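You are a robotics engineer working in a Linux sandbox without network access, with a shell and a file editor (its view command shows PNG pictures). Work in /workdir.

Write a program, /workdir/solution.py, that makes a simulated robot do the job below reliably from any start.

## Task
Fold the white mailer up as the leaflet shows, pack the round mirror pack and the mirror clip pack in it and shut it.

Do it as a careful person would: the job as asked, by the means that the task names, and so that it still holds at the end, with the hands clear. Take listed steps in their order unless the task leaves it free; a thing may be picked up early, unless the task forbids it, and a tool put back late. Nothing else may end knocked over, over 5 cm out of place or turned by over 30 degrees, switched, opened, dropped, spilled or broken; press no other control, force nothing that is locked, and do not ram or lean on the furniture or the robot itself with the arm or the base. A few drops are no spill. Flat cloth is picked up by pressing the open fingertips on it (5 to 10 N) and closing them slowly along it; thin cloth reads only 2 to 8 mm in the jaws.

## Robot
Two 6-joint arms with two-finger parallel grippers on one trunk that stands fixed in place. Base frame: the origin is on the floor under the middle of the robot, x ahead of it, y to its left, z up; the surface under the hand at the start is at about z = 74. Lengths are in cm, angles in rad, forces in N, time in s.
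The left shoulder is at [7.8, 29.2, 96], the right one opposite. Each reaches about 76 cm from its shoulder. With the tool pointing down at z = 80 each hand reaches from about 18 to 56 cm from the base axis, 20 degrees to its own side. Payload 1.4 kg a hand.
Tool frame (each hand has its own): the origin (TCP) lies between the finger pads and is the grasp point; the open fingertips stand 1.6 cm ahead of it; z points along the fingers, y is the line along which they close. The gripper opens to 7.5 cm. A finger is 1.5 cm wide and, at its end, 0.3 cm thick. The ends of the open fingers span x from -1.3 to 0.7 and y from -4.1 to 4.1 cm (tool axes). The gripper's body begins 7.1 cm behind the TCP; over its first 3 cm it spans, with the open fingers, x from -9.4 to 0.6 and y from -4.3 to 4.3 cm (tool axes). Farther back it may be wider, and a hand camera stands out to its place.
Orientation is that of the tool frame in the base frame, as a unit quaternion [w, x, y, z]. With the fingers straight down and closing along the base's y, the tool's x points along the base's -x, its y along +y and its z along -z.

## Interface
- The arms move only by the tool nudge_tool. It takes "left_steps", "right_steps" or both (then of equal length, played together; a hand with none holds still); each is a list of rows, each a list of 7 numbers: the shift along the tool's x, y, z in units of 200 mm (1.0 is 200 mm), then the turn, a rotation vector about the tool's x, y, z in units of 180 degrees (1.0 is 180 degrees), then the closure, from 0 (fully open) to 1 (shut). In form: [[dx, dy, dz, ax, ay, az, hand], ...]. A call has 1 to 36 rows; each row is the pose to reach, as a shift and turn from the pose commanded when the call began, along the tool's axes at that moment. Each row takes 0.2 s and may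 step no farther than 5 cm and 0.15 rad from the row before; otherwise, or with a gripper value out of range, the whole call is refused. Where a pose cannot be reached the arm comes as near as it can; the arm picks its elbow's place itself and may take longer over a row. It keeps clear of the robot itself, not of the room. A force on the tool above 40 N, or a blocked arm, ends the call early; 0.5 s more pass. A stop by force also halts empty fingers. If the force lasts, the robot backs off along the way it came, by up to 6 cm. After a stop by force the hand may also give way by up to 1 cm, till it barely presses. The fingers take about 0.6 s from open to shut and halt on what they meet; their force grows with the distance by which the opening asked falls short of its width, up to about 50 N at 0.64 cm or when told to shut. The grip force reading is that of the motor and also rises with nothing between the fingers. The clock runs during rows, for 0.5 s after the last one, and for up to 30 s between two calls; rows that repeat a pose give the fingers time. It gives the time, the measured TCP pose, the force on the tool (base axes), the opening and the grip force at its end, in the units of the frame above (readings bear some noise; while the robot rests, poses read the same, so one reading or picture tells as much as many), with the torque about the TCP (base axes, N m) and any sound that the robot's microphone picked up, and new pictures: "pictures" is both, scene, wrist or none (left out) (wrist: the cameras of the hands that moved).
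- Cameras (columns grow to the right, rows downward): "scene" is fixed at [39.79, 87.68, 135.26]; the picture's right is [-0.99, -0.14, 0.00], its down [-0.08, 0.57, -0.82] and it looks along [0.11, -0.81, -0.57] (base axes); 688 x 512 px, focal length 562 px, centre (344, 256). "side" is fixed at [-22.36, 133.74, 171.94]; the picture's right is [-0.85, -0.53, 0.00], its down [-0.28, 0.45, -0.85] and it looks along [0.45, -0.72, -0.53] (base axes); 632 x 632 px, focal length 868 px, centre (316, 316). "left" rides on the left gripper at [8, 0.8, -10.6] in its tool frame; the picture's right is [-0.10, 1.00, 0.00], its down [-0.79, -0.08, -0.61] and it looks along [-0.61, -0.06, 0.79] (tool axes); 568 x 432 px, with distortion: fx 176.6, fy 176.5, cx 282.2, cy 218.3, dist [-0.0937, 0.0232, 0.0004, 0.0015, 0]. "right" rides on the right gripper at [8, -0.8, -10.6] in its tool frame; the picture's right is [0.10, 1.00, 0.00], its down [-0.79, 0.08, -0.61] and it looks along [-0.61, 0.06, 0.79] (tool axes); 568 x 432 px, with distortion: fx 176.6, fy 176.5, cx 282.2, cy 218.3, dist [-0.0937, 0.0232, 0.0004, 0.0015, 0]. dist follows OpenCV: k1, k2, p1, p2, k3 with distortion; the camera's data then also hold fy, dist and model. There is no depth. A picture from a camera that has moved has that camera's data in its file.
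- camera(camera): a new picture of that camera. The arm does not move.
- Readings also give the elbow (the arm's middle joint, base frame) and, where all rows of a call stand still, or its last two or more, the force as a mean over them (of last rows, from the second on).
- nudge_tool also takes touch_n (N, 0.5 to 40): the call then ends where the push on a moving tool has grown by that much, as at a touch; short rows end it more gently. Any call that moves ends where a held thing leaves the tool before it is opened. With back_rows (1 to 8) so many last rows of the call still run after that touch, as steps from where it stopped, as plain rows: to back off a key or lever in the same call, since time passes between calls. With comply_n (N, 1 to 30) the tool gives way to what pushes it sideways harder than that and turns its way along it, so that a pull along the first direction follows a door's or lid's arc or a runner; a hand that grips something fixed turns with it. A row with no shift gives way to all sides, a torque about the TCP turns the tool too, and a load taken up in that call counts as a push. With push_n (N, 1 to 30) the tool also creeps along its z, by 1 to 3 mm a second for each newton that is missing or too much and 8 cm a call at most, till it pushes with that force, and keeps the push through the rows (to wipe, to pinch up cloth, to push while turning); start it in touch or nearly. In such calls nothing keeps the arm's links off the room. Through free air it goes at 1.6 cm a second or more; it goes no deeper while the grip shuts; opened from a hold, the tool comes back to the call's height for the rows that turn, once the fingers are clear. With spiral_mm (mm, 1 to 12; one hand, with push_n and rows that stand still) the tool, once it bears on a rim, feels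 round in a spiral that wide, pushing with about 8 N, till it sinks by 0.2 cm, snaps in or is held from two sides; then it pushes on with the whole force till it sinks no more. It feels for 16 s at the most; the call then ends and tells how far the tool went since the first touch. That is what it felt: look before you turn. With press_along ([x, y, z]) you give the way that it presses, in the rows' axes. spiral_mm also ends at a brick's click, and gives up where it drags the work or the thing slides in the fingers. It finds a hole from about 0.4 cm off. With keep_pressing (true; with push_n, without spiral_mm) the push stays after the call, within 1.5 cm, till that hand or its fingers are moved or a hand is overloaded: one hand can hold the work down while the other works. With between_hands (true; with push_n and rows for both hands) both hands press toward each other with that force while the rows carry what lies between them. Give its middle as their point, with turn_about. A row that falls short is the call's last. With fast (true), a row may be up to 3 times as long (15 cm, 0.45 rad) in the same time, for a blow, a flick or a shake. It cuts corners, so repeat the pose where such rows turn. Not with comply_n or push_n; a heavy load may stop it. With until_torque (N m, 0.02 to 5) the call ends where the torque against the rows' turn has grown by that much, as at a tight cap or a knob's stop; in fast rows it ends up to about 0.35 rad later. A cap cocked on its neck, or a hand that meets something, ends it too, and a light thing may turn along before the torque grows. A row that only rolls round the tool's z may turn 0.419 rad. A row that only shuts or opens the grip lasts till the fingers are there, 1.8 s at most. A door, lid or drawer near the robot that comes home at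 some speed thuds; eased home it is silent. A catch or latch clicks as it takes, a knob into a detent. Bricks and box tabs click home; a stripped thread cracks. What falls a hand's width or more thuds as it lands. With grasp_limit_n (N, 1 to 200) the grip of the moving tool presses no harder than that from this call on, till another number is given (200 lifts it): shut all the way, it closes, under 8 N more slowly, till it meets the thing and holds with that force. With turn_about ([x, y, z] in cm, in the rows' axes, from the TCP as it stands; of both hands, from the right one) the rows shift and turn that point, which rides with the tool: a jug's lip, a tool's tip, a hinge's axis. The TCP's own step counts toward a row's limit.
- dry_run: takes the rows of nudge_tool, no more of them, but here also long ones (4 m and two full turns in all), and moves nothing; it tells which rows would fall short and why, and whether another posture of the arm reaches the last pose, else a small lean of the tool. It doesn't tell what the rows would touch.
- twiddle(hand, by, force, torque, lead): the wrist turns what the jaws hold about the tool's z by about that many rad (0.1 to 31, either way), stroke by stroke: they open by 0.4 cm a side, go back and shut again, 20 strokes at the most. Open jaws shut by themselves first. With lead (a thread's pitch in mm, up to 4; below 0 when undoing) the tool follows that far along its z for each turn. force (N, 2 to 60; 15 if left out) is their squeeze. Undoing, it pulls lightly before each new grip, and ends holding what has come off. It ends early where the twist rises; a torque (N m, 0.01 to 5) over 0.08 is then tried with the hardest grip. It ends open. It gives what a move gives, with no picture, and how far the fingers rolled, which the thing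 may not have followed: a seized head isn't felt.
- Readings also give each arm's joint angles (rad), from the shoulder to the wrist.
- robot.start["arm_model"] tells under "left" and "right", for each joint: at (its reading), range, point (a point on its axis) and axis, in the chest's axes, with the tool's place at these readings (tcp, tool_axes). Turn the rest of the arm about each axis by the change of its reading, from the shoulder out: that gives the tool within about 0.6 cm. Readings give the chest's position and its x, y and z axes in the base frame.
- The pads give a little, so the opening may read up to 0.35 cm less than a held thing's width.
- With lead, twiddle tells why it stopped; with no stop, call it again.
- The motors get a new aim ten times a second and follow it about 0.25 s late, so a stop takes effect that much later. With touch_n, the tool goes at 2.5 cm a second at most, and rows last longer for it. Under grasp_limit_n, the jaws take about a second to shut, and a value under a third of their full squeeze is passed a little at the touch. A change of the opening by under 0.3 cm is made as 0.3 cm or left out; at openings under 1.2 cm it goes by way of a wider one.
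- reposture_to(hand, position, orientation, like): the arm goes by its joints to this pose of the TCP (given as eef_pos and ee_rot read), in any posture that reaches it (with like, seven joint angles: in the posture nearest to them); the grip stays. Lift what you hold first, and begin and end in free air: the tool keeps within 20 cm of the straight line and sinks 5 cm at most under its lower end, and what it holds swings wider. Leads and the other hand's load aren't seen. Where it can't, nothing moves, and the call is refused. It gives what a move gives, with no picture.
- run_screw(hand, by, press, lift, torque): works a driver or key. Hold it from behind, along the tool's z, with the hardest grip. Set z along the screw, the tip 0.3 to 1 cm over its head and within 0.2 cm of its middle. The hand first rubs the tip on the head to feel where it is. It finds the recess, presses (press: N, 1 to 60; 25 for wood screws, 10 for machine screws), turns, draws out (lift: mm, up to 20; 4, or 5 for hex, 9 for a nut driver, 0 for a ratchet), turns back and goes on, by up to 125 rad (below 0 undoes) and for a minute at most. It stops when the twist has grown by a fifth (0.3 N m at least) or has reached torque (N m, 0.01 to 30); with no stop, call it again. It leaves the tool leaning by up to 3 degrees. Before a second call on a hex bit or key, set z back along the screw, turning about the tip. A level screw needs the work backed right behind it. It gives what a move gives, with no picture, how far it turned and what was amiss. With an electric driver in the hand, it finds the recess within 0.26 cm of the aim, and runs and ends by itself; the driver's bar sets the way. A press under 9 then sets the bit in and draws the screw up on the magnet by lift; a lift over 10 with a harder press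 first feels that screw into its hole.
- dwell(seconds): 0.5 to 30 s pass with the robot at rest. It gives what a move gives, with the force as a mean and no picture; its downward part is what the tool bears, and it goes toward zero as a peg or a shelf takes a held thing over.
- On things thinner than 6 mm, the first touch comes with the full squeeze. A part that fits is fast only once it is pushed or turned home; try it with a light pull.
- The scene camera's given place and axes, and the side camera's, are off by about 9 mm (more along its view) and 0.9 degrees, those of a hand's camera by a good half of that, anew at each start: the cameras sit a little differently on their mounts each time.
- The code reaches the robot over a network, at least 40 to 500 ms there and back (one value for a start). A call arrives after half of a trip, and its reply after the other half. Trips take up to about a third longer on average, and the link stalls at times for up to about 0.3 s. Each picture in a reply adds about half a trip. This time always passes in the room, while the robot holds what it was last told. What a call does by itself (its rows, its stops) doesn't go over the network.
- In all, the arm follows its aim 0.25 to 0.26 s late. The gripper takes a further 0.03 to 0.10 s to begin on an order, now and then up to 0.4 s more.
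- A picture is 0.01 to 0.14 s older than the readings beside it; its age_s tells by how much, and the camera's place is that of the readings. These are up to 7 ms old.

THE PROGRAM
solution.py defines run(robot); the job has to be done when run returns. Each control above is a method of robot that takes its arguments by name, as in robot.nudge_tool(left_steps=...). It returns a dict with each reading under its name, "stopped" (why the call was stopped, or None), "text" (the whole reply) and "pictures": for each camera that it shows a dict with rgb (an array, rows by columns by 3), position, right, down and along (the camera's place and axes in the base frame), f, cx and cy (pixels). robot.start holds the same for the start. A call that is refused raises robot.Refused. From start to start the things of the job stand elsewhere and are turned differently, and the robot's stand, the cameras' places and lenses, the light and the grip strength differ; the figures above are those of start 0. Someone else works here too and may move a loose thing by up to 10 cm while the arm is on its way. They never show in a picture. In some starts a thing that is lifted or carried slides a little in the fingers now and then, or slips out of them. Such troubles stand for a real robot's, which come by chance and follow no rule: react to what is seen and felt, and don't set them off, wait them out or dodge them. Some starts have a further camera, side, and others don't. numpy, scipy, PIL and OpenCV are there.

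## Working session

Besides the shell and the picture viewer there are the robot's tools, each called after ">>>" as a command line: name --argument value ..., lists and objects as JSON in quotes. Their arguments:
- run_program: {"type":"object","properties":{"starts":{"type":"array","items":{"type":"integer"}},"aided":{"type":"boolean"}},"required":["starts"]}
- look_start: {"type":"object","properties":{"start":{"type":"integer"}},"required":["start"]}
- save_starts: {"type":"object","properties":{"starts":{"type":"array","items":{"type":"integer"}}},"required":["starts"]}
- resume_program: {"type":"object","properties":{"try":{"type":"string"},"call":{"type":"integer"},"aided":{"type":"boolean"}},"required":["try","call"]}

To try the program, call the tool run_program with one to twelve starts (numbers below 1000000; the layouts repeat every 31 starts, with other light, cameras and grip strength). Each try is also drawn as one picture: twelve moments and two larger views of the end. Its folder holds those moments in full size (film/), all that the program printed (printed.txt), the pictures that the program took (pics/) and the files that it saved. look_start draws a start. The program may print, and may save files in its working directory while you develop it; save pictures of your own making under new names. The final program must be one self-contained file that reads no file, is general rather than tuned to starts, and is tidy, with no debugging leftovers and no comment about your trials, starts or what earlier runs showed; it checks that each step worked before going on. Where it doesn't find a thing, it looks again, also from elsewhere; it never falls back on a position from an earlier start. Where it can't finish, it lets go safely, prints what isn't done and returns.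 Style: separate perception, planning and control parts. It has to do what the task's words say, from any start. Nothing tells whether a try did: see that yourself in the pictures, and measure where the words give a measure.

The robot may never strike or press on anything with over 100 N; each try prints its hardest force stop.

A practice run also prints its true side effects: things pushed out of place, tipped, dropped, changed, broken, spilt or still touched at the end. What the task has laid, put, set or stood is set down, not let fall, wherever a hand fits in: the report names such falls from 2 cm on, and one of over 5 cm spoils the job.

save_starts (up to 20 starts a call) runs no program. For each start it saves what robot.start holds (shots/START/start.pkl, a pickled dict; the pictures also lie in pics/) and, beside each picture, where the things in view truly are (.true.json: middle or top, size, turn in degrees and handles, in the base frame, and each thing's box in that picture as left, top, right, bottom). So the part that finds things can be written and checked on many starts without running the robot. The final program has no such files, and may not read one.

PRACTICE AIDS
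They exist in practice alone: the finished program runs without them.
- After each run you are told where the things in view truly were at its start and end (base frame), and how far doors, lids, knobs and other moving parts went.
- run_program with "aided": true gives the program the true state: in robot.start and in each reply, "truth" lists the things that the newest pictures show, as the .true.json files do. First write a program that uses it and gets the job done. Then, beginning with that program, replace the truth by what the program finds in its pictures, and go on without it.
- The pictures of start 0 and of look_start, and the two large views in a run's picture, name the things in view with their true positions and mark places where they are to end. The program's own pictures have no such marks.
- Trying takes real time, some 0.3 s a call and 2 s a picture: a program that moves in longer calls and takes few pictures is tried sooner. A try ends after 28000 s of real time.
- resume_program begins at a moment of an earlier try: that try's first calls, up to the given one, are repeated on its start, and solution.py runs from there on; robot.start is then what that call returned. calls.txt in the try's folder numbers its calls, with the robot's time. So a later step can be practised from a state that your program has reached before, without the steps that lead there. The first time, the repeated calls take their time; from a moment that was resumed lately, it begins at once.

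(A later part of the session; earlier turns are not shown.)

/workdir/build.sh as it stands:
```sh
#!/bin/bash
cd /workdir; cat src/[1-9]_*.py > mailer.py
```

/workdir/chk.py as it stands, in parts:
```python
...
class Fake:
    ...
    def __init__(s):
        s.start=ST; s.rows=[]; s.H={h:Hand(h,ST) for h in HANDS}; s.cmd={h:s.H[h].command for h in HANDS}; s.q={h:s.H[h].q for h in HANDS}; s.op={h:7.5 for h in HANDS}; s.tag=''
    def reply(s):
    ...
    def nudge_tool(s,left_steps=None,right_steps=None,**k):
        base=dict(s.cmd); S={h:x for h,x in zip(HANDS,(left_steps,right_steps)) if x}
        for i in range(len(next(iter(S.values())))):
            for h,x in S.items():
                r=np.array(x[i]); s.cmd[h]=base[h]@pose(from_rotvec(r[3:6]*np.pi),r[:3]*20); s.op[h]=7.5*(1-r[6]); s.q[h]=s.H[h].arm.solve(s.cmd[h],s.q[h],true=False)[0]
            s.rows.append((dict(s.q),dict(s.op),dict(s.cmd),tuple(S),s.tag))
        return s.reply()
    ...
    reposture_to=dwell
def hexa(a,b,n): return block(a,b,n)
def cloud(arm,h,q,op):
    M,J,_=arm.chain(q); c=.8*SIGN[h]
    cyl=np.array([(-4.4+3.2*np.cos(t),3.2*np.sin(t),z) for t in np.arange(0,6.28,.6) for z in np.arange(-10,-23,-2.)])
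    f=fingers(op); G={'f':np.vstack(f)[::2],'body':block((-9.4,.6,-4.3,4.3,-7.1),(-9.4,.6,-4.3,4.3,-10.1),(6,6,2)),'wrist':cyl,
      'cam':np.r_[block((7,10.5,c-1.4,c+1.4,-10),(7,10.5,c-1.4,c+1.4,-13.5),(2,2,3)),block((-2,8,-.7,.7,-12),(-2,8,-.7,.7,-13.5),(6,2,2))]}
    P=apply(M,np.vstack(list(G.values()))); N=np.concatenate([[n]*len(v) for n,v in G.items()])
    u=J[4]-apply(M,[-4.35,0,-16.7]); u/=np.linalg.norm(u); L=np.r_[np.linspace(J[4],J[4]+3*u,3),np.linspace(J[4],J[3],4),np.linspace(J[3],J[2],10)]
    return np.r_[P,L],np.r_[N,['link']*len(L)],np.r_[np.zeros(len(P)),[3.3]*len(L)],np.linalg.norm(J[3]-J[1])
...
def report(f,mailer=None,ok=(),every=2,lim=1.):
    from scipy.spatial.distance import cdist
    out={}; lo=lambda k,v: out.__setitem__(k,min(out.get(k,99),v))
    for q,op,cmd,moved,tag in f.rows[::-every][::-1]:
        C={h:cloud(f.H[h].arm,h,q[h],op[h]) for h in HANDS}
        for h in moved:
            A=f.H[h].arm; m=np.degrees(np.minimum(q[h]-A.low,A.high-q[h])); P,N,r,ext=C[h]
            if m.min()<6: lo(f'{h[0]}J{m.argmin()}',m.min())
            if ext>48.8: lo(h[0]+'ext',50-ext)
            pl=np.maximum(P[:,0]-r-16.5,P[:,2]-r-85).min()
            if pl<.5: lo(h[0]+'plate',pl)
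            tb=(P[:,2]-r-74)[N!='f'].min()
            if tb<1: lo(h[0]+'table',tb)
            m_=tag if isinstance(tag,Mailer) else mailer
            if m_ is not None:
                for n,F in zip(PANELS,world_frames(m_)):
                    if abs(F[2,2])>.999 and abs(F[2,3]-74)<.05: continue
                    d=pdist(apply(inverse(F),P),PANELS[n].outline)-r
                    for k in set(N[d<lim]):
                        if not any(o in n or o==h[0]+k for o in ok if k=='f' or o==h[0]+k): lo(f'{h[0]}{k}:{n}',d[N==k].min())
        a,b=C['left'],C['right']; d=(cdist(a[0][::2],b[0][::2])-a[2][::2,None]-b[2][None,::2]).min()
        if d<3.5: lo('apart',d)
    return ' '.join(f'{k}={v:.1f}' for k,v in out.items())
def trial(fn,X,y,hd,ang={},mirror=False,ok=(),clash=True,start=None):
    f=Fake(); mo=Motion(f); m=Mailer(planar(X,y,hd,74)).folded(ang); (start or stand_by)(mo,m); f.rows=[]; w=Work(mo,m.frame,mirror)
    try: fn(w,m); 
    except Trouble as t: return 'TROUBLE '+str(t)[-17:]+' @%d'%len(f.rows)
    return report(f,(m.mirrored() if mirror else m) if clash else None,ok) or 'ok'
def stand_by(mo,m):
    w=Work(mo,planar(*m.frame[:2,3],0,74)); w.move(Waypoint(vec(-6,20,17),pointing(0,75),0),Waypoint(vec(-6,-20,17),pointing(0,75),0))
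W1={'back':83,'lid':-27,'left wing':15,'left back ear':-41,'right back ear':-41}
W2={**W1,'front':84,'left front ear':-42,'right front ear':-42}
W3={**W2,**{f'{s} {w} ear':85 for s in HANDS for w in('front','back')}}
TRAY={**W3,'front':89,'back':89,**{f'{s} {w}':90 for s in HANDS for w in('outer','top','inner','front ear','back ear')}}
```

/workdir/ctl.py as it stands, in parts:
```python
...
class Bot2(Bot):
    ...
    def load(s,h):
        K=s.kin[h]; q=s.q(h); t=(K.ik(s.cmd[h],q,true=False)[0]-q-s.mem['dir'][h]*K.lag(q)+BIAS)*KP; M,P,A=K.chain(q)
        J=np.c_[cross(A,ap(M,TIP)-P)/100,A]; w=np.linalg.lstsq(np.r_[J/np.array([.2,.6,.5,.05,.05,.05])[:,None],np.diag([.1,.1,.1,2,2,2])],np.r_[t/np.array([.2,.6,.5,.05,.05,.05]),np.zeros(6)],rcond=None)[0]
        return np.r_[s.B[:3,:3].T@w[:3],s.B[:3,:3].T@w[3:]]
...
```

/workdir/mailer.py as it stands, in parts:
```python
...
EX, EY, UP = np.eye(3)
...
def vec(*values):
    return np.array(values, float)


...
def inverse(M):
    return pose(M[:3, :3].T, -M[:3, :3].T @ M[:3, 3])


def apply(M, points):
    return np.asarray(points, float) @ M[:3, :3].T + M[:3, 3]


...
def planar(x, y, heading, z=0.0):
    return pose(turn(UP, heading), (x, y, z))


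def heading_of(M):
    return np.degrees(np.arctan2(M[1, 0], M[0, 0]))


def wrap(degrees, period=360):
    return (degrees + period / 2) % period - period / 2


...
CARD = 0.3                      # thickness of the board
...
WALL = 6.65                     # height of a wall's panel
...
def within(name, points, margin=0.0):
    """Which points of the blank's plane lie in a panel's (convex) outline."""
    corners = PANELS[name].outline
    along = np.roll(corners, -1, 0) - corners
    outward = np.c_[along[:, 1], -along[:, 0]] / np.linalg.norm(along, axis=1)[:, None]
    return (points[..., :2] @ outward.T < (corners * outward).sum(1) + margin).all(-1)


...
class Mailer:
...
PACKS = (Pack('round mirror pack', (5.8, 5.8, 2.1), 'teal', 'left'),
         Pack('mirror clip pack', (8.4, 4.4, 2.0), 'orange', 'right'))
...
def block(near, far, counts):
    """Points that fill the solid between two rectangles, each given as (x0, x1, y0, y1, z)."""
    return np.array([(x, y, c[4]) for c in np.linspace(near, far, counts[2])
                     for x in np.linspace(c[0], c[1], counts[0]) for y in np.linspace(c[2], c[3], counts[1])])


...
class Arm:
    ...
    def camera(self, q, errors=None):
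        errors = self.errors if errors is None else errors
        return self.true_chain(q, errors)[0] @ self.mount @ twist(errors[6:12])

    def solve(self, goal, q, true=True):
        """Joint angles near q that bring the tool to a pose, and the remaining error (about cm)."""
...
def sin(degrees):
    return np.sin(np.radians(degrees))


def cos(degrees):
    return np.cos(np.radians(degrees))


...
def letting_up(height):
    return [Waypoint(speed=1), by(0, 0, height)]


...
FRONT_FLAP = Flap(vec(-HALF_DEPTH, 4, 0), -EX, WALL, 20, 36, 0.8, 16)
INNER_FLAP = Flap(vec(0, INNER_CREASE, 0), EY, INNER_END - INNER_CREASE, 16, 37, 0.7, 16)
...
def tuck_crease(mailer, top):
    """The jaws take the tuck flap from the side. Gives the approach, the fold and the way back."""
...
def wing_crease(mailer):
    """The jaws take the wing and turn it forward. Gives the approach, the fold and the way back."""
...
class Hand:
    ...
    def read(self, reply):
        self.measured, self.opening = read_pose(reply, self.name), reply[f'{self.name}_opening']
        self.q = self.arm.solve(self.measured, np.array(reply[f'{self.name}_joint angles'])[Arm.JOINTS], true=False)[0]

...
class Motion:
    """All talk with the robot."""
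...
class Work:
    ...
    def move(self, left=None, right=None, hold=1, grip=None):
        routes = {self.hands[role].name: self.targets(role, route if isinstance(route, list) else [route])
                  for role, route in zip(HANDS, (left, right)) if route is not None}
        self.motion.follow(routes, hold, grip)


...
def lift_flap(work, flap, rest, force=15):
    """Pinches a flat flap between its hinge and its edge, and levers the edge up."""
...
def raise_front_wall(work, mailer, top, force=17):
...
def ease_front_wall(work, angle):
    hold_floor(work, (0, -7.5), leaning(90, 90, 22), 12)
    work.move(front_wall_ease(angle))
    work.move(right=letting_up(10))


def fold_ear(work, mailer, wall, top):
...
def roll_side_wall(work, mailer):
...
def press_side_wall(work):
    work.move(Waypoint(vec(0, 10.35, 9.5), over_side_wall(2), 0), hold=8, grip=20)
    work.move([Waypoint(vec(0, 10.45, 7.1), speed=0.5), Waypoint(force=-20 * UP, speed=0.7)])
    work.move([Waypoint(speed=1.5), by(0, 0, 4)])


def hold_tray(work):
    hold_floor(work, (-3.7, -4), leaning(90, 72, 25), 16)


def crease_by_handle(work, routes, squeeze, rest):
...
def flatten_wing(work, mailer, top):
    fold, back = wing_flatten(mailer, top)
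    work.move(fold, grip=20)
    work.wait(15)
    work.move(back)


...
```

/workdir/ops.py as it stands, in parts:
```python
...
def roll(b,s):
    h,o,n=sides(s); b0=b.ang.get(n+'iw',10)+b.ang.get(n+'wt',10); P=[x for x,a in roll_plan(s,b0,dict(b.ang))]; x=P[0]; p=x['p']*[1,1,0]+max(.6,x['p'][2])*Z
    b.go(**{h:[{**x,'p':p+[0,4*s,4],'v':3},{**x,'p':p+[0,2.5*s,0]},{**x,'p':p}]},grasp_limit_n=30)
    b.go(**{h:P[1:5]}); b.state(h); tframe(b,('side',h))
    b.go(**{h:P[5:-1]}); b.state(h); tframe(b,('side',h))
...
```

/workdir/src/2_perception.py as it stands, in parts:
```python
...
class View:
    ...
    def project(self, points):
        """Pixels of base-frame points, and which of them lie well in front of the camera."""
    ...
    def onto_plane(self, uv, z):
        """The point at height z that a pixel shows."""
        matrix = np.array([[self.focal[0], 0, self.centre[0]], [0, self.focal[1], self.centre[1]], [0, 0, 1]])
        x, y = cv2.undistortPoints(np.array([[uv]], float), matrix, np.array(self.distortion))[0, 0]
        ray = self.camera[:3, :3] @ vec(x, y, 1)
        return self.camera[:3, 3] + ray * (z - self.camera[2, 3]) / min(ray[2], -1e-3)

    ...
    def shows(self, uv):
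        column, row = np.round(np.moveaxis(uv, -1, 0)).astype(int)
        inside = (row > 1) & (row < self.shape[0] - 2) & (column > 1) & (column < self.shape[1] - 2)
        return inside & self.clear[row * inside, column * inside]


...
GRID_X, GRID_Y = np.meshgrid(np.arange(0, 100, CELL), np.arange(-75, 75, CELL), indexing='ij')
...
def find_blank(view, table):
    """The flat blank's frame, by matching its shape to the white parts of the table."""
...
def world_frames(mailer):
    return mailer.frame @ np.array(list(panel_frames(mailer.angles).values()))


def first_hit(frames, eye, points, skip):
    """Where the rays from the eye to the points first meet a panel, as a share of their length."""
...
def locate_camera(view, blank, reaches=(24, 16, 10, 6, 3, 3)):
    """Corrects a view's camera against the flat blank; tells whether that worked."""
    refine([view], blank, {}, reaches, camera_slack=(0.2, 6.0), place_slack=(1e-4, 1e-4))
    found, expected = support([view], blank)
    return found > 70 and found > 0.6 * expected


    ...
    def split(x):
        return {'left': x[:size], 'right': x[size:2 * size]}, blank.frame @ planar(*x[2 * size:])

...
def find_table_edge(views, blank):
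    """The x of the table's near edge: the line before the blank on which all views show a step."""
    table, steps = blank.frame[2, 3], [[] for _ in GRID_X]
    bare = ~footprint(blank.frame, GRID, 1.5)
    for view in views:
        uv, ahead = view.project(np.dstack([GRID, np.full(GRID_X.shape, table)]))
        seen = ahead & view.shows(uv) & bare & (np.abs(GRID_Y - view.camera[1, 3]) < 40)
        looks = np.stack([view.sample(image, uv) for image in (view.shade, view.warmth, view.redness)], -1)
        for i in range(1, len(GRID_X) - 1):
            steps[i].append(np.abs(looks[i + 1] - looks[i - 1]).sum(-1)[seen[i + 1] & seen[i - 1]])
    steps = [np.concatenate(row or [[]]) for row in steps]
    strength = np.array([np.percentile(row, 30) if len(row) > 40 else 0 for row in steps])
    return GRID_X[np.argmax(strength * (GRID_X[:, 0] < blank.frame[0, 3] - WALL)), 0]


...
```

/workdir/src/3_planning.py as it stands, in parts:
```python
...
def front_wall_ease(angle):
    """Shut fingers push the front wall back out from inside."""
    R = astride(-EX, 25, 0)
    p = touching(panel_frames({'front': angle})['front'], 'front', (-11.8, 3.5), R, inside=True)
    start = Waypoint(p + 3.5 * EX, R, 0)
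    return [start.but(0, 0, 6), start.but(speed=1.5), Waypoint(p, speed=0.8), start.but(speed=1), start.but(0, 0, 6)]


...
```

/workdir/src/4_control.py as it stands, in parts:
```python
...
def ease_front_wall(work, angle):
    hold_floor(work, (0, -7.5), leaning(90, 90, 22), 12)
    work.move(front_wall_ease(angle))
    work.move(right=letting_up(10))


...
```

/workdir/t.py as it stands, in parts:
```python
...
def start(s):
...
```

View /workdir/v/m.png

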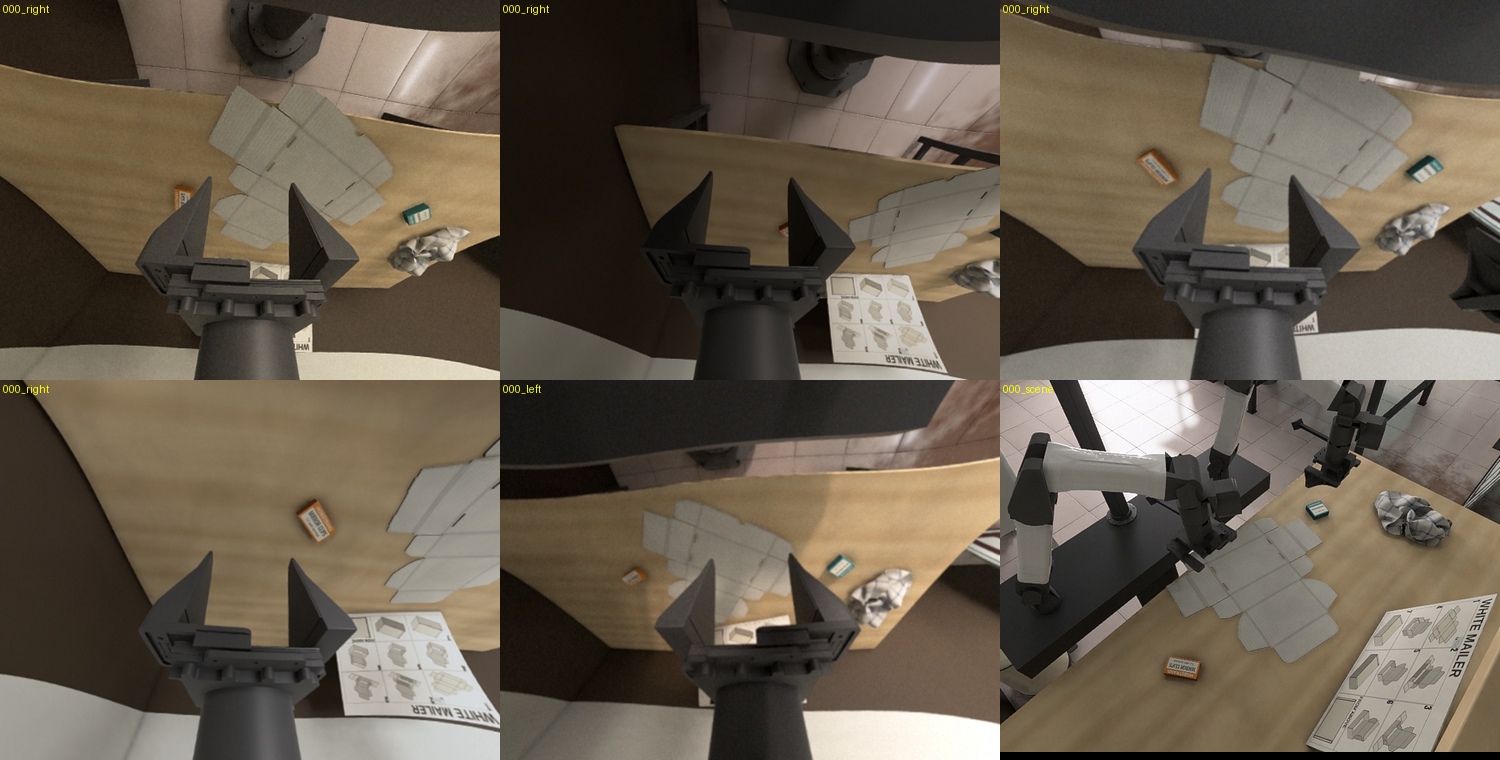

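```bash
cd /workdir && python3 - <<'EOF'
p='/workdir/src/2_perception.py'; s=open(p).read()
s=s.replace('''    return GRID_X[np.argmax(strength * (GRID_X[:, 0] < blank.frame[0, 3] - WALL)), 0]
''','''    lines = (strength > 0.15) & (strength >= np.roll(strength, -1)) & (GRID_X[:, 0] < blank.frame[0, 3] - WALL)
    return GRID_X[lines, 0].max(initial=0)
''').replace("the line before the blank on which all views show a step.","the last line before the blank on which the views show a step.")
s+='''

BEARINGS = np.array([(np.cos(a), np.sin(a)) for a in np.radians(np.arange(0, 360, 15))])
Sighting = namedtuple('Sighting', 'frame misfit share')


def pack_corners(pack):
    return block(*((-pack.size[0] / 2, pack.size[0] / 2, -pack.size[1] / 2, pack.size[1] / 2, z)
                   for z in (0, pack.size[2])), (2, 2, 2))


def pack_blobs(view, pack):
    """The pixels of each patch that has a pack's colour, the largest first."""
    redder, warmer = view.redness - view.wood_redness, view.warmth - view.wood_warmth
    coloured = redder < -0.5 if pack.colour == 'teal' else (redder > 0.22) & (warmer > 0.4)
    coloured = (coloured & view.clear & (view.shade > view.wood_shade - 2.2)).astype(np.uint8)
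    count, labels = cv2.connectedComponents(cv2.dilate(coloured, np.ones((5, 5), np.uint8)))
    blobs = [np.argwhere((labels == k) & (coloured > 0))[:, ::-1] for k in range(1, count)]
    return sorted((blob for blob in blobs if len(blob) > 25), key=len, reverse=True)[:4]


def fit_pack(view, pack, blob, level, hidden):
    """Lays the pack's outline round a blob. Where it is hidden, the outline may reach beyond the blob."""
    corners, extent = pack_corners(pack), (blob @ BEARINGS.T).max(0) + 0.2
    middle = view.onto_plane(blob.mean(0), level + pack.size[2] / 2)
    scale = np.linalg.norm(middle - view.camera[:3, 3]) / view.focal[0]

    def outline(x):
        points = apply(planar(*x, level), corners)
        reach = view.project(points)[0] @ BEARINGS.T
        return (reach.max(0) - extent) * scale, points[reach.argmax(0)]

    def misfit(x):
        excess, points = outline(x)
        return excess * np.where((excess > 0) & hidden(points), 0.05, 1)

    starts = sorted((vec(*middle[:2], a) for a in range(0, 180, 15)), key=lambda x: np.abs(misfit(x)).sum())
    fit = min((least_squares(misfit, x, loss='soft_l1', f_scale=0.15, x_scale=(1, 1, 15), max_nfev=20)
               for x in starts[:4]), key=lambda fit: fit.cost)
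    return Sighting(planar(*fit.x, level), np.abs(fit.fun).mean(), 1 - hidden(outline(fit.x)[1]).mean())


def find_pack(views, pack, mailer):
    """The best sighting of a pack, on the table or on the mailer, or None."""
    frames, best = world_frames(mailer), (np.inf, None)
    for view in views:
        eye = view.camera[:3, 3]

        def hidden(points):
            return ~view.shows(view.project(points)[0]) | (first_hit(frames, eye, points + 0.4 * UP, 0) < 0.99)

        for blob in pack_blobs(view, pack):
            spot = view.onto_plane(blob.mean(0), mailer.frame[2, 3] + 1)
            in_tray = within('floor', apply(inverse(mailer.frame), spot))
            sighting = fit_pack(view, pack, blob, mailer.frame[2, 3] + CARD * in_tray, hidden)
            distance = np.linalg.norm(spot - eye)
            doubt = sighting.misfit + distance / 100 + 1.5 * (1 - sighting.share)
            if sighting.misfit < 0.1 + distance / 150 and sighting.share > 0.3 and distance < 75 and doubt < best[0]:
                best = (doubt, sighting)
    return best[1]
'''
open(p,'w').write(s)
EOF
./build.sh; cat > t2.py <<'EOF'
from t import *
import os
if not os.path.exists('v/sv.pkl'):
  D=[]
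  for s in range(31):
    st,t,V=start(s); m=t['white mailer']; Tm=Mailer(planar(*m['centre'][:2],m['yaw']+90,74)); vs=[]
    for h,v in V.items():
        b=find_blank(v,74); ok=locate_camera(v,b); v.camera=Tm.frame@inverse(b.frame)@v.camera
        if ok: vs.append(v)
    D.append((t,Tm,vs))
  pickle.dump(D,open('v/sv.pkl','wb'))
for s,(t,Tm,vs) in enumerate(pickle.load(open('v/sv.pkl','rb'))):
    e=find_table_edge(vs,Tm); o=[]
    for p in PACKS:
        r=find_pack(vs,p,Tm); T=t[p.name]
        o.append('none' if r is None else '%5.1f %5.1f %4.0f m%.2f s%.1f'%(*(r.frame[:2,3]-T['centre'][:2]),wrap(heading_of(r.frame)-T['yaw'],90 if p.colour=='teal' else 180),r.misfit,r.share))
    print(s,e,'%.0f'%(Tm.frame[0,3]-e),*o,sep=' | ')
EOF
python3 t2.py
```

```text
0 | 27.5 | 14 | none | none
1 | 22.5 | 19 | none | none
2 | 17.5 | 16 |   0.3  -0.4    0 m0.23 s0.8 | none
3 | 22.5 | 15 | none |   0.3   0.3    5 m0.15 s0.5
4 | 22.5 | 16 | none |   0.1   2.4   85 m0.13 s0.5
5 | 17.5 | 15 | none | none
6 | 16.5 | 15 | none | none
7 | 17.5 | 12 | none | none
8 | 27.0 | 19 |   0.0  -0.8    6 m0.18 s0.5 |  -0.1   2.1   41 m0.35 s0.5
9 | 22.0 | 17 | none |   0.1   0.2   -1 m0.13 s0.5
10 | 16.0 | 14 | none | none
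11 | 17.5 | 21 | none |   0.2   0.2    5 m0.20 s0.8
12 | 22.5 | 21 | none | none
13 | 27.0 | 14 | none | none
14 | 22.5 | 18 | none | none
15 | 17.5 | 20 | none | none
16 | 17.5 | 24 | none | none
17 | 27.0 | 16 | none | none
18 | 17.5 | 14 | none | none
19 | 27.0 | 16 | none | none
20 | 17.5 | 22 | none |   0.2   0.2    5 m0.16 s0.5
21 | 22.5 | 17 | none |   0.4  -0.1   55 m0.36 s0.5
22 | 16.0 | 21 | none | none
23 | 22.5 | 20 | none | none
24 | 22.5 | 18 | none |   1.3  -0.8   84 m0.30 s0.5
25 | 0.0 | 32 | none | none
26 | 22.5 | 14 | none |   0.9  -0.7  -74 m0.25 s0.5
27 | 17.5 | 15 |   0.5   1.1  -10 m0.33 s0.5 | none
28 | 17.0 | 20 | none | none
29 | 27.0 | 16 | none |   1.1   1.1  -82 m0.29 s0.5
30 | 31.5 | 15 | none | none
```

```bash
cd /workdir && cat > t6.py <<'EOF'
from t import *
D=pickle.load(open('v/sv.pkl','rb')); ims=[]
for s in (0,1,5,7,12,25,13,20):
    t,Tm,vs=D[s]; v=vs[-1]; row=[]; rgb=start(s)[0]['pictures']['right']['rgb']
    for p in PACKS:
        T=t[p.name]; c=v.project(apply(planar(*T['centre'][:2],T['yaw'],74),pack_corners(p)))[0]; u,w=np.clip(c.mean(0).astype(int),32,[535,399]); sl=np.s_[w-32:w+32,u-32:u+32]
        m=np.zeros(v.shape,np.uint8)
        for b in pack_blobs(v,p): m[b[:,1],b[:,0]]=255
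        a=cv2.resize(rgb[sl],None,fx=3,fy=3,interpolation=0); b=cv2.resize(np.dstack([m[sl],m[sl],~v.clear[sl]*np.uint8(200)]),None,fx=3,fy=3,interpolation=0)
        for q in c: cv2.circle(b,tuple(((q-[u-32,w-32]+.5)*3).astype(int)),2,(255,0,0),-1)
        row+=[a,b]; r=(v.redness-v.wood_redness)[sl]; k=(v.warmth-v.wood_warmth)[sl]; print(s,p.colour,np.percentile(r,[.5,3,97,99.5]).round(2),np.percentile(k,[.5,3,97,99.5]).round(2),end='|')
    print(); ims.append(np.hstack(row))
cv2.imwrite('v/m.png',np.hstack([np.vstack(ims[:4]),np.vstack(ims[4:])])[...,::-1])
EOF
python3 t6.py
```

```text
0 teal [-0.75 -0.61  0.01  0.03] [-1.   -0.84  0.02  0.04]|0 orange [-0.14 -0.13  0.25  0.38] [-0.4  -0.39  0.6   1.06]|
1 teal [-0.72 -0.53  0.02  0.02] [-0.97 -0.77  0.01  0.02]|1 orange [-0.12 -0.11  0.28  0.37] [-0.35 -0.3   0.63  1.02]|
5 teal [-0.74 -0.6   0.05  0.06] [-0.91 -0.78  0.06  0.08]|5 orange [-0.12 -0.11  0.36  0.39] [-0.31 -0.3   0.95  1.06]|
7 teal [-0.78 -0.66  0.01  0.02] [-1.   -0.85  0.01  0.02]|7 orange [-0.12 -0.11  0.34  0.38] [-0.31 -0.3   0.83  1.  ]|
12 teal [-0.13 -0.12 -0.01  0.02] [-0.34 -0.34 -0.09 -0.01]|12 orange [-0.1  -0.09  0.37  0.49] [-0.29 -0.28  0.97  1.56]|
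25 teal [-0.12 -0.12 -0.11 -0.1 ] [-0.33 -0.33 -0.31 -0.27]|25 orange [-0.12 -0.11  0.28  0.43] [-0.31 -0.29  0.66  1.21]|
13 teal [-0.63 -0.21  0.01  0.01] [-0.85 -0.34  0.    0.01]|13 orange [-0.13 -0.12  0.08  0.31] [-0.39 -0.38  0.13  0.8 ]|
20 teal [-0.13 -0.12 -0.09 -0.02] [-0.35 -0.35 -0.26 -0.07]|20 orange [-0.13 -0.11  0.35  0.54] [-0.41 -0.37  0.89  1.73]|
```

View /workdir/v/m.png

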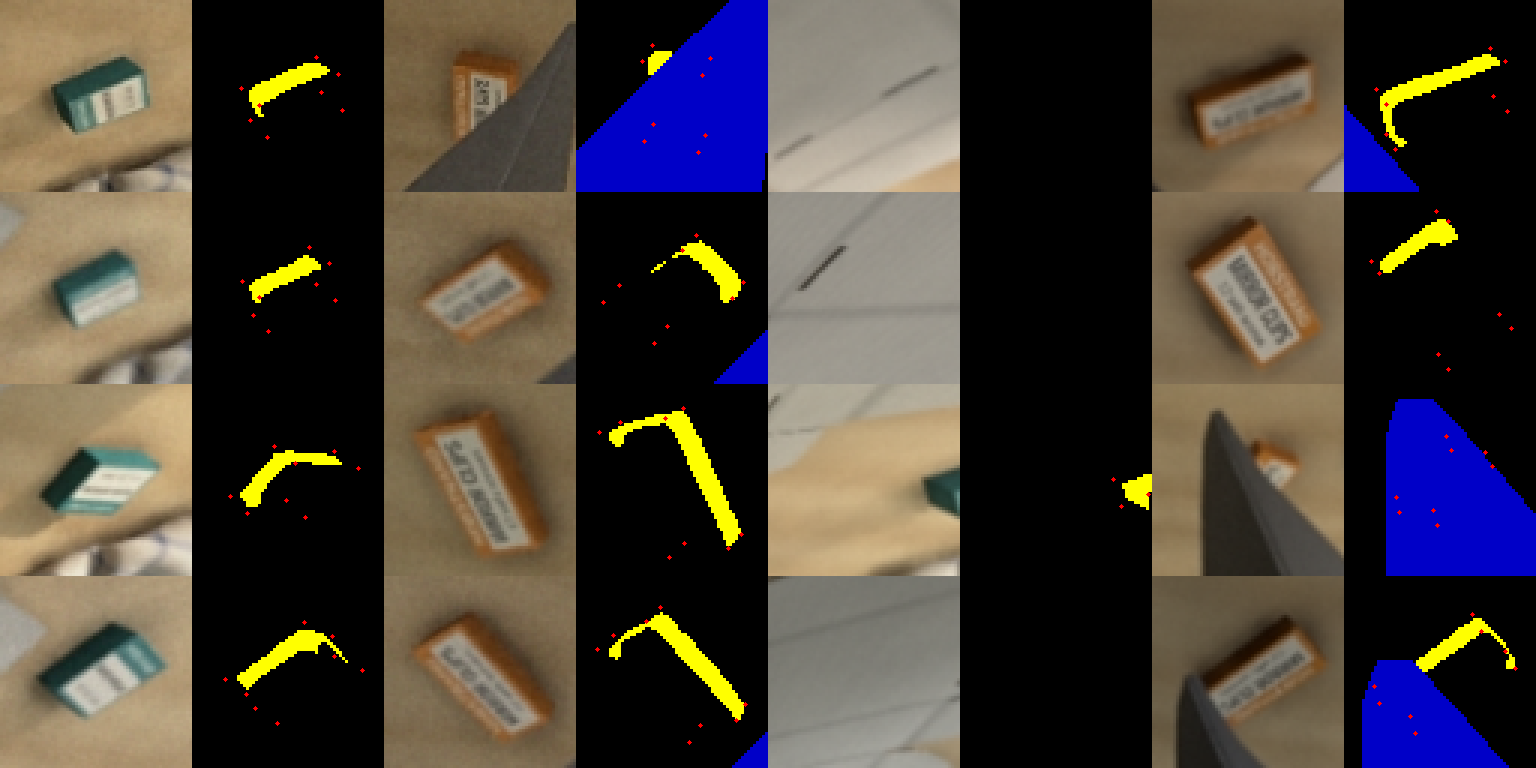

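```bash
cd /workdir && python3 - <<'EOF'
p='/workdir/src/2_perception.py'; s=open(p).read()
a=s.index('def pack_blobs'); b=s.index('def fit_pack')
s=s[:a]+'''def pack_blobs(view, pack):
    """The pixels of each patch that has a pack's colour, with the label on it; the largest first."""
    redder = view.redness - view.wood_redness
    depth = -0.13 - redder if pack.colour == 'teal' else 1.3 * np.minimum(redder, (view.warmth - view.wood_warmth) / 2)
    depth = depth * view.clear * (view.shade > view.wood_shade - 2.2)
    count, patches = cv2.connectedComponents(cv2.dilate((depth > 0.09).astype(np.uint8), np.ones((3, 3), np.uint8)))
    whites = cv2.connectedComponents((view.whiteness > -0.5).astype(np.uint8) * view.clear * (depth < 0.09))[1]
    sizes, blobs = np.bincount(whites.ravel()), []
    for k in np.flatnonzero(np.bincount(patches[depth > 0.28], minlength=count) > 12):
        patch = (patches == k) & (depth > 0.09)
        beside = np.unique(whites[cv2.dilate(patch.astype(np.uint8), np.ones((7, 7), np.uint8)) > 0])
        label = np.isin(whites, beside[sizes[beside] < 2.5 * patch.sum()])
        blobs.append(np.argwhere(patch | cv2.dilate(label.astype(np.uint8), np.ones((2, 2), np.uint8)))[:, ::-1])
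    return sorted(blobs, key=len, reverse=True)[:4]


'''+s[b:]
open(p,'w').write(s)
EOF
./build.sh; python3 t2.py
```

```text
0 | 27.5 | 14 |  -0.1  -0.1    2 m0.15 s1.0 |  -0.1   0.3    2 m0.23 s1.0
1 | 22.5 | 19 |   0.1  -0.0    3 m0.13 s1.0 |  -0.0   0.3    1 m0.15 s1.0
2 | 17.5 | 16 |  -0.1  -0.1   -2 m0.10 s0.8 |  -0.0   0.2   -1 m0.12 s1.0
3 | 22.5 | 15 |   0.3  -0.0    3 m0.11 s1.0 |  -0.4   0.4    2 m0.17 s1.0
4 | 22.5 | 16 |   0.3   0.1    2 m0.11 s1.0 |  -0.2   0.5    4 m0.22 s1.0
5 | 17.5 | 15 |   0.2   0.1    1 m0.12 s1.0 |  -0.0   0.2   -2 m0.17 s1.0
6 | 16.5 | 15 |   0.0   0.2    9 m0.25 s1.0 |  -0.1   0.3   -1 m0.14 s1.0
7 | 17.5 | 12 |  -0.1   0.0    1 m0.10 s1.0 |   0.1   0.2   -1 m0.14 s1.0
8 | 27.0 | 19 |  -0.1   0.2    3 m0.14 s1.0 |   0.2   0.3    2 m0.11 s1.0
9 | 22.0 | 17 |   0.3   0.1   -1 m0.16 s1.0 |  -0.4   0.7    1 m0.20 s1.0
10 | 16.0 | 14 |   0.2   0.3    0 m0.19 s1.0 |  -0.1   0.3   -0 m0.11 s1.0
11 | 17.5 | 21 |   0.2  -0.1    1 m0.24 s1.0 |  -0.1   0.2   -0 m0.12 s0.8
12 | 22.5 | 21 |   0.1  -0.1    5 m0.15 s1.0 |   0.2   0.1   -0 m0.16 s1.0
13 | 27.0 | 14 |   0.0   0.2    1 m0.16 s1.0 |  -0.2   0.7    3 m0.15 s1.0
14 | 22.5 | 18 |   0.3  -0.0   -0 m0.10 s1.0 |  -0.5   0.5   -1 m0.12 s1.0
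15 | 17.5 | 20 |   0.3  -0.1    0 m0.12 s1.0 |  -0.2   0.4    1 m0.06 s1.0
16 | 17.5 | 24 |  -0.2  -0.0    0 m0.09 s1.0 |   0.2   0.3   -1 m0.09 s1.0
17 | 27.0 | 16 |   0.1   0.2   -1 m0.08 s1.0 |  -0.1   0.5    0 m0.12 s1.0
18 | 17.5 | 14 |  -0.1   0.1    6 m0.17 s1.0 |   0.2   0.2   -4 m0.12 s1.0
19 | 27.0 | 16 |   0.4  -0.0    1 m0.09 s1.0 |  -0.6   0.4    1 m0.21 s1.0
20 | 17.5 | 22 |   0.3   0.0    1 m0.10 s1.0 |  -0.2   0.7    1 m0.28 s1.0
21 | 22.5 | 17 |   0.2   0.1    0 m0.15 s1.0 |  -0.0   0.2    1 m0.08 s0.8
22 | 16.0 | 21 |   0.0  -0.1   -1 m0.13 s1.0 |   0.0   0.2    0 m0.09 s1.0
23 | 22.5 | 20 |   0.3   0.1   -2 m0.15 s1.0 |  -0.3   0.6   -2 m0.11 s1.0
24 | 22.5 | 18 |  -0.2  -0.0    0 m0.18 s1.0 |  -0.0   0.0   -1 m0.11 s0.7
25 | 0.0 | 32 |   0.1   0.1    1 m0.13 s1.0 |   0.1   0.3   -1 m0.13 s1.0
26 | 22.5 | 14 |   0.2   0.2    1 m0.19 s1.0 |  -0.9   0.1    9 m0.14 s0.5
27 | 17.5 | 15 |  -0.2   0.1    3 m0.12 s1.0 |   0.2   0.2   -0 m0.15 s1.0
28 | 17.0 | 20 | none |  -0.3   0.0    1 m0.10 s1.0
29 | 27.0 | 16 |   0.4   0.5   10 m0.23 s1.0 |  -0.4   0.4   -4 m0.12 s0.9
30 | 31.5 | 15 | none | none
```

```bash
cd /workdir && cat > t5.py <<'EOF'
from chk import *
from multiprocessing import Pool
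def sb(w,m): stand_by(w.motion,m)
def wrap_(f): 
    def g(w,m): f(w,m); sb(w,m)
    return g
OPS={
'fpinch':(lambda w,m: lift_flap(w,FRONT_FLAP,1),W1,('front',)),
'sweep':(lambda w,m: raise_front_wall(w,m,158),{**W1,'front':11},('front',)),
'ease':(lambda w,m: ease_front_wall(w,79),{**W2,'front':96},('front',)),
'fear':(lambda w,m: fold_ear(w,m,'front',135),W2,('left front ear',)),
'bear':(lambda w,m: fold_ear(w,m,'back',135),{**W3,'left back ear':-41},('left back ear',)),
'ipinch':(lambda w,m: lift_flap(w,INNER_FLAP,1),W3,()),
'roll':(lambda w,m: (roll_side_wall(w,m),press_side_wall(w),w.move(right=letting_up(10))),{**W3,'left inner':13},('left',)),
'tuck':(lambda w,m: (hold_tray(w),crease_by_handle(w,tuck_crease(m,92),40,1),w.move(right=letting_up(10))),TRAY,('tuck',)),
'wing':(lambda w,m: (hold_tray(w),crease_by_handle(w,wing_crease(m),12,1),w.move(right=letting_up(10))),TRAY,('left wing','lid')),
'flat':(lambda w,m: (hold_tray(w),flatten_wing(w,m,172),w.move(right=letting_up(10))),{**TRAY,'left wing':57,'lid':-18},('left wing','lid')),
}
def job(a): f,ang,ok=OPS[a[0]]; return a,trial(wrap_(f),*a[1:],ang,ok=ok)
if __name__=='__main__':
    L=[(n,*P) for n in sys.argv[1].split(',') for P in eval(sys.argv[2])]
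    for a,r in Pool(2).map(job,L): print(*a,r)
EOF
export OMP_NUM_THREADS=1; python3 t5.py fpinch,sweep,ease,fear,bear,ipinch,roll "[(37,0,0),(40,0,0),(43,0,0),(46,0,0),(41,-3,-7),(41,3,7)]"
```

```text
fpinch 37 0 0 llink:lid=-3.3 lf:back=0.7 lf:lid=1.0 llink:tuck=0.7
fpinch 40 0 0 llink:lid=-2.9 lbody:back=0.7 lbody:lid=0.8 lf:back=0.3 lf:lid=0.8 llink:tuck=0.4
fpinch 43 0 0 llink:lid=-3.2 lext=0.4 ltable=0.9 lbody:back=0.3 lbody:lid=1.0 lf:back=0.0 lf:lid=0.8 llink:tuck=0.0
fpinch 46 0 0 TROUBLE  left arm's reach @60
fpinch 41 -3 -7 llink:lid=-3.3 lext=-0.2 ltable=0.8 llink:back=1.0 lbody:back=0.5 lf:back=0.0 lJ3=1.5 lf:lid=0.4 llink:tuck=0.0
fpinch 41 3 7 llink:lid=-3.3 lf:back=0.4 llink:tuck=0.6
sweep 37 0 0 lplate=-0.6
sweep 40 0 0 ok
sweep 43 0 0 rtable=0.8
sweep 46 0 0 rtable=0.1
sweep 41 -3 -7 ok
sweep 41 3 7 rtable=0.5
ease 37 0 0 rbody:front=0.5 rbody:right front ear=0.0 apart=2.3
ease 40 0 0 rbody:front=0.3 rbody:right front ear=0.0 apart=2.3
ease 43 0 0 rbody:front=0.2 rbody:right front ear=0.0 apart=2.3
ease 46 0 0 rbody:front=0.1 rbody:right front ear=0.0 rwrist:front=0.8 apart=2.3
ease 41 -3 -7 rbody:front=0.4 rbody:right front ear=0.0 apart=2.4
ease 41 3 7 rbody:front=0.1 rbody:right front ear=0.0 apart=2.1
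fear 37 0 0 rbody:front=0.0 rbody:right front ear=0.4
fear 40 0 0 rbody:front=0.0 rbody:right front ear=0.2
fear 43 0 0 rbody:front=0.0 rbody:right front ear=0.2
fear 46 0 0 rbody:front=0.0 rbody:right front ear=0.0
fear 41 -3 -7 rbody:front=0.0 rbody:right front ear=0.4
fear 41 3 7 rbody:front=0.0 rbody:right front ear=0.1
bear 37 0 0 rbody:front=0.0 rf:right front ear=0.0 rbody:right front ear=0.0 rf:right back ear=0.9 rbody:right back ear=0.0 lbody:left wing=0.3 lf:back=0.9 lf:left wing=0.9
bear 40 0 0 rbody:front=0.0 rf:right front ear=0.0 rbody:right front ear=0.1 rf:right back ear=1.0 rbody:right back ear=0.0 lbody:left wing=0.3 lf:back=1.0 lf:left wing=0.9
bear 43 0 0 rf:right front ear=0.0 rbody:right front ear=0.0 rf:right back ear=0.9 rbody:right back ear=0.0 rbody:front=0.0 rwrist:right front ear=0.9 lf:left wing=0.9 lbody:left wing=0.4
bear 46 0 0 rf:right front ear=0.0 rbody:right front ear=0.0 rf:right back ear=1.0 rbody:right back ear=0.0 rbody:front=0.0 rwrist:right front ear=0.6 lext=-1.5 lf:left wing=0.9 lbody:left wing=0.4
bear 41 -3 -7 rf:right front ear=0.0 rbody:right front ear=0.0 rbody:right back ear=0.0 rbody:front=0.0 lext=-0.1 lf:back=0.5 lf:left wing=0.5 lbody:left wing=0.1 lf:lid=0.6
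bear 41 3 7 rf:right front ear=0.0 rbody:right front ear=0.0 rbody:right back ear=0.0 rbody:front=0.0 rwrist:right front ear=0.8 lbody:left wing=0.3 lf:back=0.9 lf:left wing=0.9 rf:right back ear=0.9
ipinch 37 0 0 lf:left front ear=0.0 lf:left back ear=0.0 lbody:left front ear=0.0 lbody:left back ear=0.3 lbody:back=0.8 lbody:lid=0.9
ipinch 40 0 0 lf:left front ear=0.0 lf:left back ear=0.0 lbody:left front ear=0.0 lbody:left back ear=0.1 lwrist:left front ear=1.0 lbody:lid=0.9
ipinch 43 0 0 lf:left front ear=0.0 lf:left back ear=0.0 lwrist:left front ear=0.6 lbody:left front ear=0.0 lbody:left back ear=0.0 lwrist:left back ear=1.0 lbody:back=0.9 lbody:lid=0.9
ipinch 46 0 0 lf:left front ear=0.0 lf:left back ear=0.0 lwrist:left front ear=0.3 lbody:left front ear=0.0 lwrist:left back ear=0.5 lbody:left back ear=0.0 lbody:back=0.9 lbody:lid=0.8
ipinch 41 -3 -7 lf:left front ear=0.0 lbody:left front ear=0.0 lf:left back ear=0.0 lbody:left back ear=0.0 lwrist:left front ear=0.6 lwrist:left back ear=0.8 lbody:back=0.9 lbody:lid=1.0
ipinch 41 3 7 lf:left front ear=0.0 lf:left back ear=0.0 lbody:left back ear=0.3 lbody:left front ear=0.0 lbody:back=0.8 lbody:lid=0.8
roll 37 0 0 rf:right front ear=0.0 rbody:right front ear=0.0 rbody:right back ear=0.2 rbody:front=0.0 rf:right back ear=1.0 lbody:left wing=0.9 lbody:left front ear=0.1 lbody:left back ear=0.6
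roll 40 0 0 rf:right front ear=0.0 rbody:right front ear=0.0 rbody:front=0.1 rbody:right back ear=0.2 rf:front=0.9 rwrist:right front ear=0.7 lbody:left wing=0.5 lbody:left front ear=0.1 lbody:left back ear=0.2
roll 43 0 0 rf:right front ear=0.0 rbody:right front ear=0.0 rbody:front=0.2 rbody:right back ear=0.2 rf:front=0.7 rwrist:right front ear=0.4 lbody:left wing=0.6 lbody:left front ear=0.0 lbody:left back ear=0.0
roll 46 0 0 rbody:front=0.0 rf:right front ear=0.0 rbody:right front ear=0.0 rbody:right back ear=0.1 rwrist:right front ear=0.5 rf:front=0.5 lbody:left wing=0.7 lbody:left front ear=0.0 lbody:left back ear=0.0
roll 41 -3 -7 rbody:front=0.0 rf:right front ear=0.0 rbody:right front ear=0.0 rf:right back ear=0.8 rbody:right back ear=0.0 rwrist:right front ear=0.9 lbody:left wing=0.6 lbody:left front ear=0.0 lbody:left back ear=0.0
roll 41 3 7 rf:right front ear=0.0 rbody:right front ear=0.0 rbody:front=0.2 rbody:right back ear=0.2 rf:front=0.6 rwrist:right front ear=0.6 lbody:left wing=0.5 lbody:left front ear=0.2 lbody:left back ear=0.5
```

```bash
cd /workdir && python3 - <<'EOF'
p='chk.py'; s=open(p).read()
s=s.replace("s.rows.append((dict(s.q),dict(s.op),dict(s.cmd),tuple(S),s.tag))","for h in S: s.tq[h]=s.H[h].arm.solve(s.T[h][i],s.tq[h],true=False)[0]\n            s.rows.append((dict(s.q),dict(s.op),dict(s.tq),tuple(S),s.tag))").replace("s.tag=''","s.tag=''; s.tq=dict(s.q)")
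s=s.replace("def hexa(a,b,n): return block(a,b,n)","""_play=Motion.play
def play(s,hands,rows,o):
    s.robot.T={h.name:[r[k][1].pose for r in rows] for k,h in enumerate(hands)}; return _play(s,hands,rows,o)
Motion.play=play""")
s=s.replace("            tb=(P","            P,N,r,ext=cloud(A,h,cmd[h],op[h])\n            if ext>49.3: lo(h[0]+'EXT',50-ext)\n            tb=(P").replace("            if ext>48.8: lo(h[0]+'ext',50-ext)\n","")
s=s.replace("return ' '.join(f'{k}={v:.1f}' for k,v in out.items())","return ' '.join(f'{k}={v:.1f}' for k,v in out.items()).replace('left ','l').replace('right ','r').replace('front ear','fe').replace('back ear','be')").replace("lim=1.)","lim=.7)")
open(p,'w').write(s)
EOF
export OMP_NUM_THREADS=1; python3 t5.py fpinch,ease,fear,bear,ipinch,roll "[(38,0,0),(41,0,0),(43,-2,-6)]"; cat > t6.py <<'EOF'
from t5 import *
for lean,y in ((20,4),(28,4),(28,7),(34,7)):
    for P in ((40,3,0),(47,6,0)): print(lean,y,P,trial(wrap_(lambda w,m: lift_flap(w,FRONT_FLAP._replace(lean=lean,hinge=vec(-6.65,y,0)),1)),*P,W1,ok=('front',)))
EOF
python3 t6.py
```

```text
fpinch 38 0 0 llink:lid=-1.2
fpinch 41 0 0 llink:lid=-1.6
fpinch 43 -2 -6 TROUBLE  left arm's reach @61
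ease 38 0 0 apart=2.3
ease 41 0 0 apart=2.3
ease 43 -2 -6 apart=2.4
fear 38 0 0 ok
fear 41 0 0 ok
fear 43 -2 -6 ok
bear 38 0 0 ok
bear 41 0 0 ok
bear 43 -2 -6 TROUBLE  left arm's reach @30
ipinch 38 0 0 lf:lfe=0.0 lf:lbe=0.0 lbody:lfe=0.1
ipinch 41 0 0 lf:lfe=0.0 lf:lbe=0.0 lbody:lfe=0.1
ipinch 43 -2 -6 lbody:lfe=0.7 lf:lfe=0.1 lf:lbe=0.0
roll 38 0 0 ok
roll 41 0 0 ok
roll 43 -2 -6 ok
20 4 (40, 3, 0) llink:lid=-1.7
20 4 (47, 6, 0) TROUBLE  left arm's reach @60
28 4 (40, 3, 0) llink:lid=-1.9
28 4 (47, 6, 0) llink:lid=-2.7 lEXT=-0.1 llink:lwing=0.2 lJ3=1.5
28 7 (40, 3, 0) llink:lid=-2.1 llink:lwing=-1.9
28 7 (47, 6, 0) llink:lid=-3.0 llink:lwing=-3.0 lEXT=0.3 lJ3=1.5
34 7 (40, 3, 0) llink:lid=-1.7 llink:lwing=-2.7
34 7 (47, 6, 0) llink:lwing=-3.2 llink:lid=-1.3 lf:back=0.6 lf:lid=0.6 lJ3=2.5
```

```bash
cd /workdir && sed -i "s/(-11.8, 3.5), R, inside=True/(-11.8, 6), R, inside=True/" src/3_planning.py && sed -i "s/hold_floor(work, (0, -7.5), leaning(90, 90, 22), 12)/hold_floor(work, (0, -6.5), leaning(90, 90, 22), 12)/" src/4_control.py && ./build.sh && export OMP_NUM_THREADS=1; python3 t5.py ease "[(40,0,0)]";  python3 t5.py wing,flat "[(38,0,0),(40,0,0),(42,0,0),(44,0,0),(40,3,-6),(40,-3,6),(41,3,6),(41,-3,-6),(43,-2,16)]"; python3 t5.py tuck "[(X,y,h) for h in (0,8,16,24) for X,y in ((40,0),(43,-2),(43,2),(40,-4),(46,-2))]"
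```

```text
ease 40 0 0 apart=3.0
wing 38 0 0 rf:front=0.0 rbody:front=0.6
wing 40 0 0 rf:front=0.0 rbody:front=0.6
wing 42 0 0 rf:front=0.0 rbody:front=0.6
wing 44 0 0 rf:front=0.0 rbody:front=0.6
wing 40 3 -6 rf:front=0.0 rbody:front=0.6
wing 40 -3 6 rf:front=0.0 rbody:front=0.6
wing 41 3 6 rf:front=0.0 rbody:front=0.6
wing 41 -3 -6 rf:front=0.0 rbody:front=0.6
wing 43 -2 16 rf:front=0.0 rbody:front=0.6
flat 38 0 0 rf:front=0.0 rbody:front=0.6 lf:tuck=0.3 lbody:lwing=0.2
flat 40 0 0 rf:front=0.0 rbody:front=0.6 lf:tuck=0.3 lbody:lwing=0.2
flat 42 0 0 rf:front=0.0 rbody:front=0.6 lf:tuck=0.3 lbody:lwing=0.2
flat 44 0 0 rf:front=0.0 rbody:front=0.6 lf:tuck=0.3 lbody:lwing=0.2
flat 40 3 -6 rf:front=0.0 rbody:front=0.6 lf:tuck=0.3 lbody:lwing=0.2
flat 40 -3 6 rf:front=0.0 rbody:front=0.6 lf:tuck=0.3 lbody:lwing=0.2
flat 41 3 6 rf:front=0.0 rbody:front=0.6 lf:tuck=0.3 lbody:lwing=0.2
flat 41 -3 -6 rf:front=0.0 rbody:front=0.6 lf:tuck=0.3 lbody:lwing=0.2
flat 43 -2 16 rf:front=0.0 rbody:front=0.6 lf:tuck=0.3 lbody:lwing=0.2
tuck 40 0 0 TROUBLE  left arm's reach @33
tuck 43 -2 0 TROUBLE  left arm's reach @33
tuck 43 2 0 TROUBLE  left arm's reach @33
tuck 40 -4 0 TROUBLE  left arm's reach @33
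tuck 46 -2 0 TROUBLE  left arm's reach @33
tuck 40 0 8 rf:front=0.0 rbody:front=0.6 lJ3=1.5 lEXT=-0.7
tuck 43 -2 8 TROUBLE  left arm's reach @35
tuck 43 2 8 TROUBLE  left arm's reach @35
tuck 40 -4 8 rf:front=0.0 rbody:front=0.6 lEXT=0.3
tuck 46 -2 8 TROUBLE  left arm's reach @35
tuck 40 0 16 rf:front=0.0 rbody:front=0.6
tuck 43 -2 16 rf:front=0.0 rbody:front=0.6
tuck 43 2 16 rf:front=0.0 rbody:front=0.6
tuck 40 -4 16 rf:front=0.0 rbody:front=0.6
tuck 46 -2 16 rf:front=0.0 rbody:front=0.6
tuck 40 0 24 rf:front=0.0 rbody:front=0.6
tuck 43 -2 24 rf:front=0.0 rbody:front=0.6
tuck 43 2 24 rf:front=0.0 rbody:front=0.6
tuck 40 -4 24 rf:front=0.0 rbody:front=0.6
tuck 46 -2 24 rf:front=0.0 rbody:front=0.6
```

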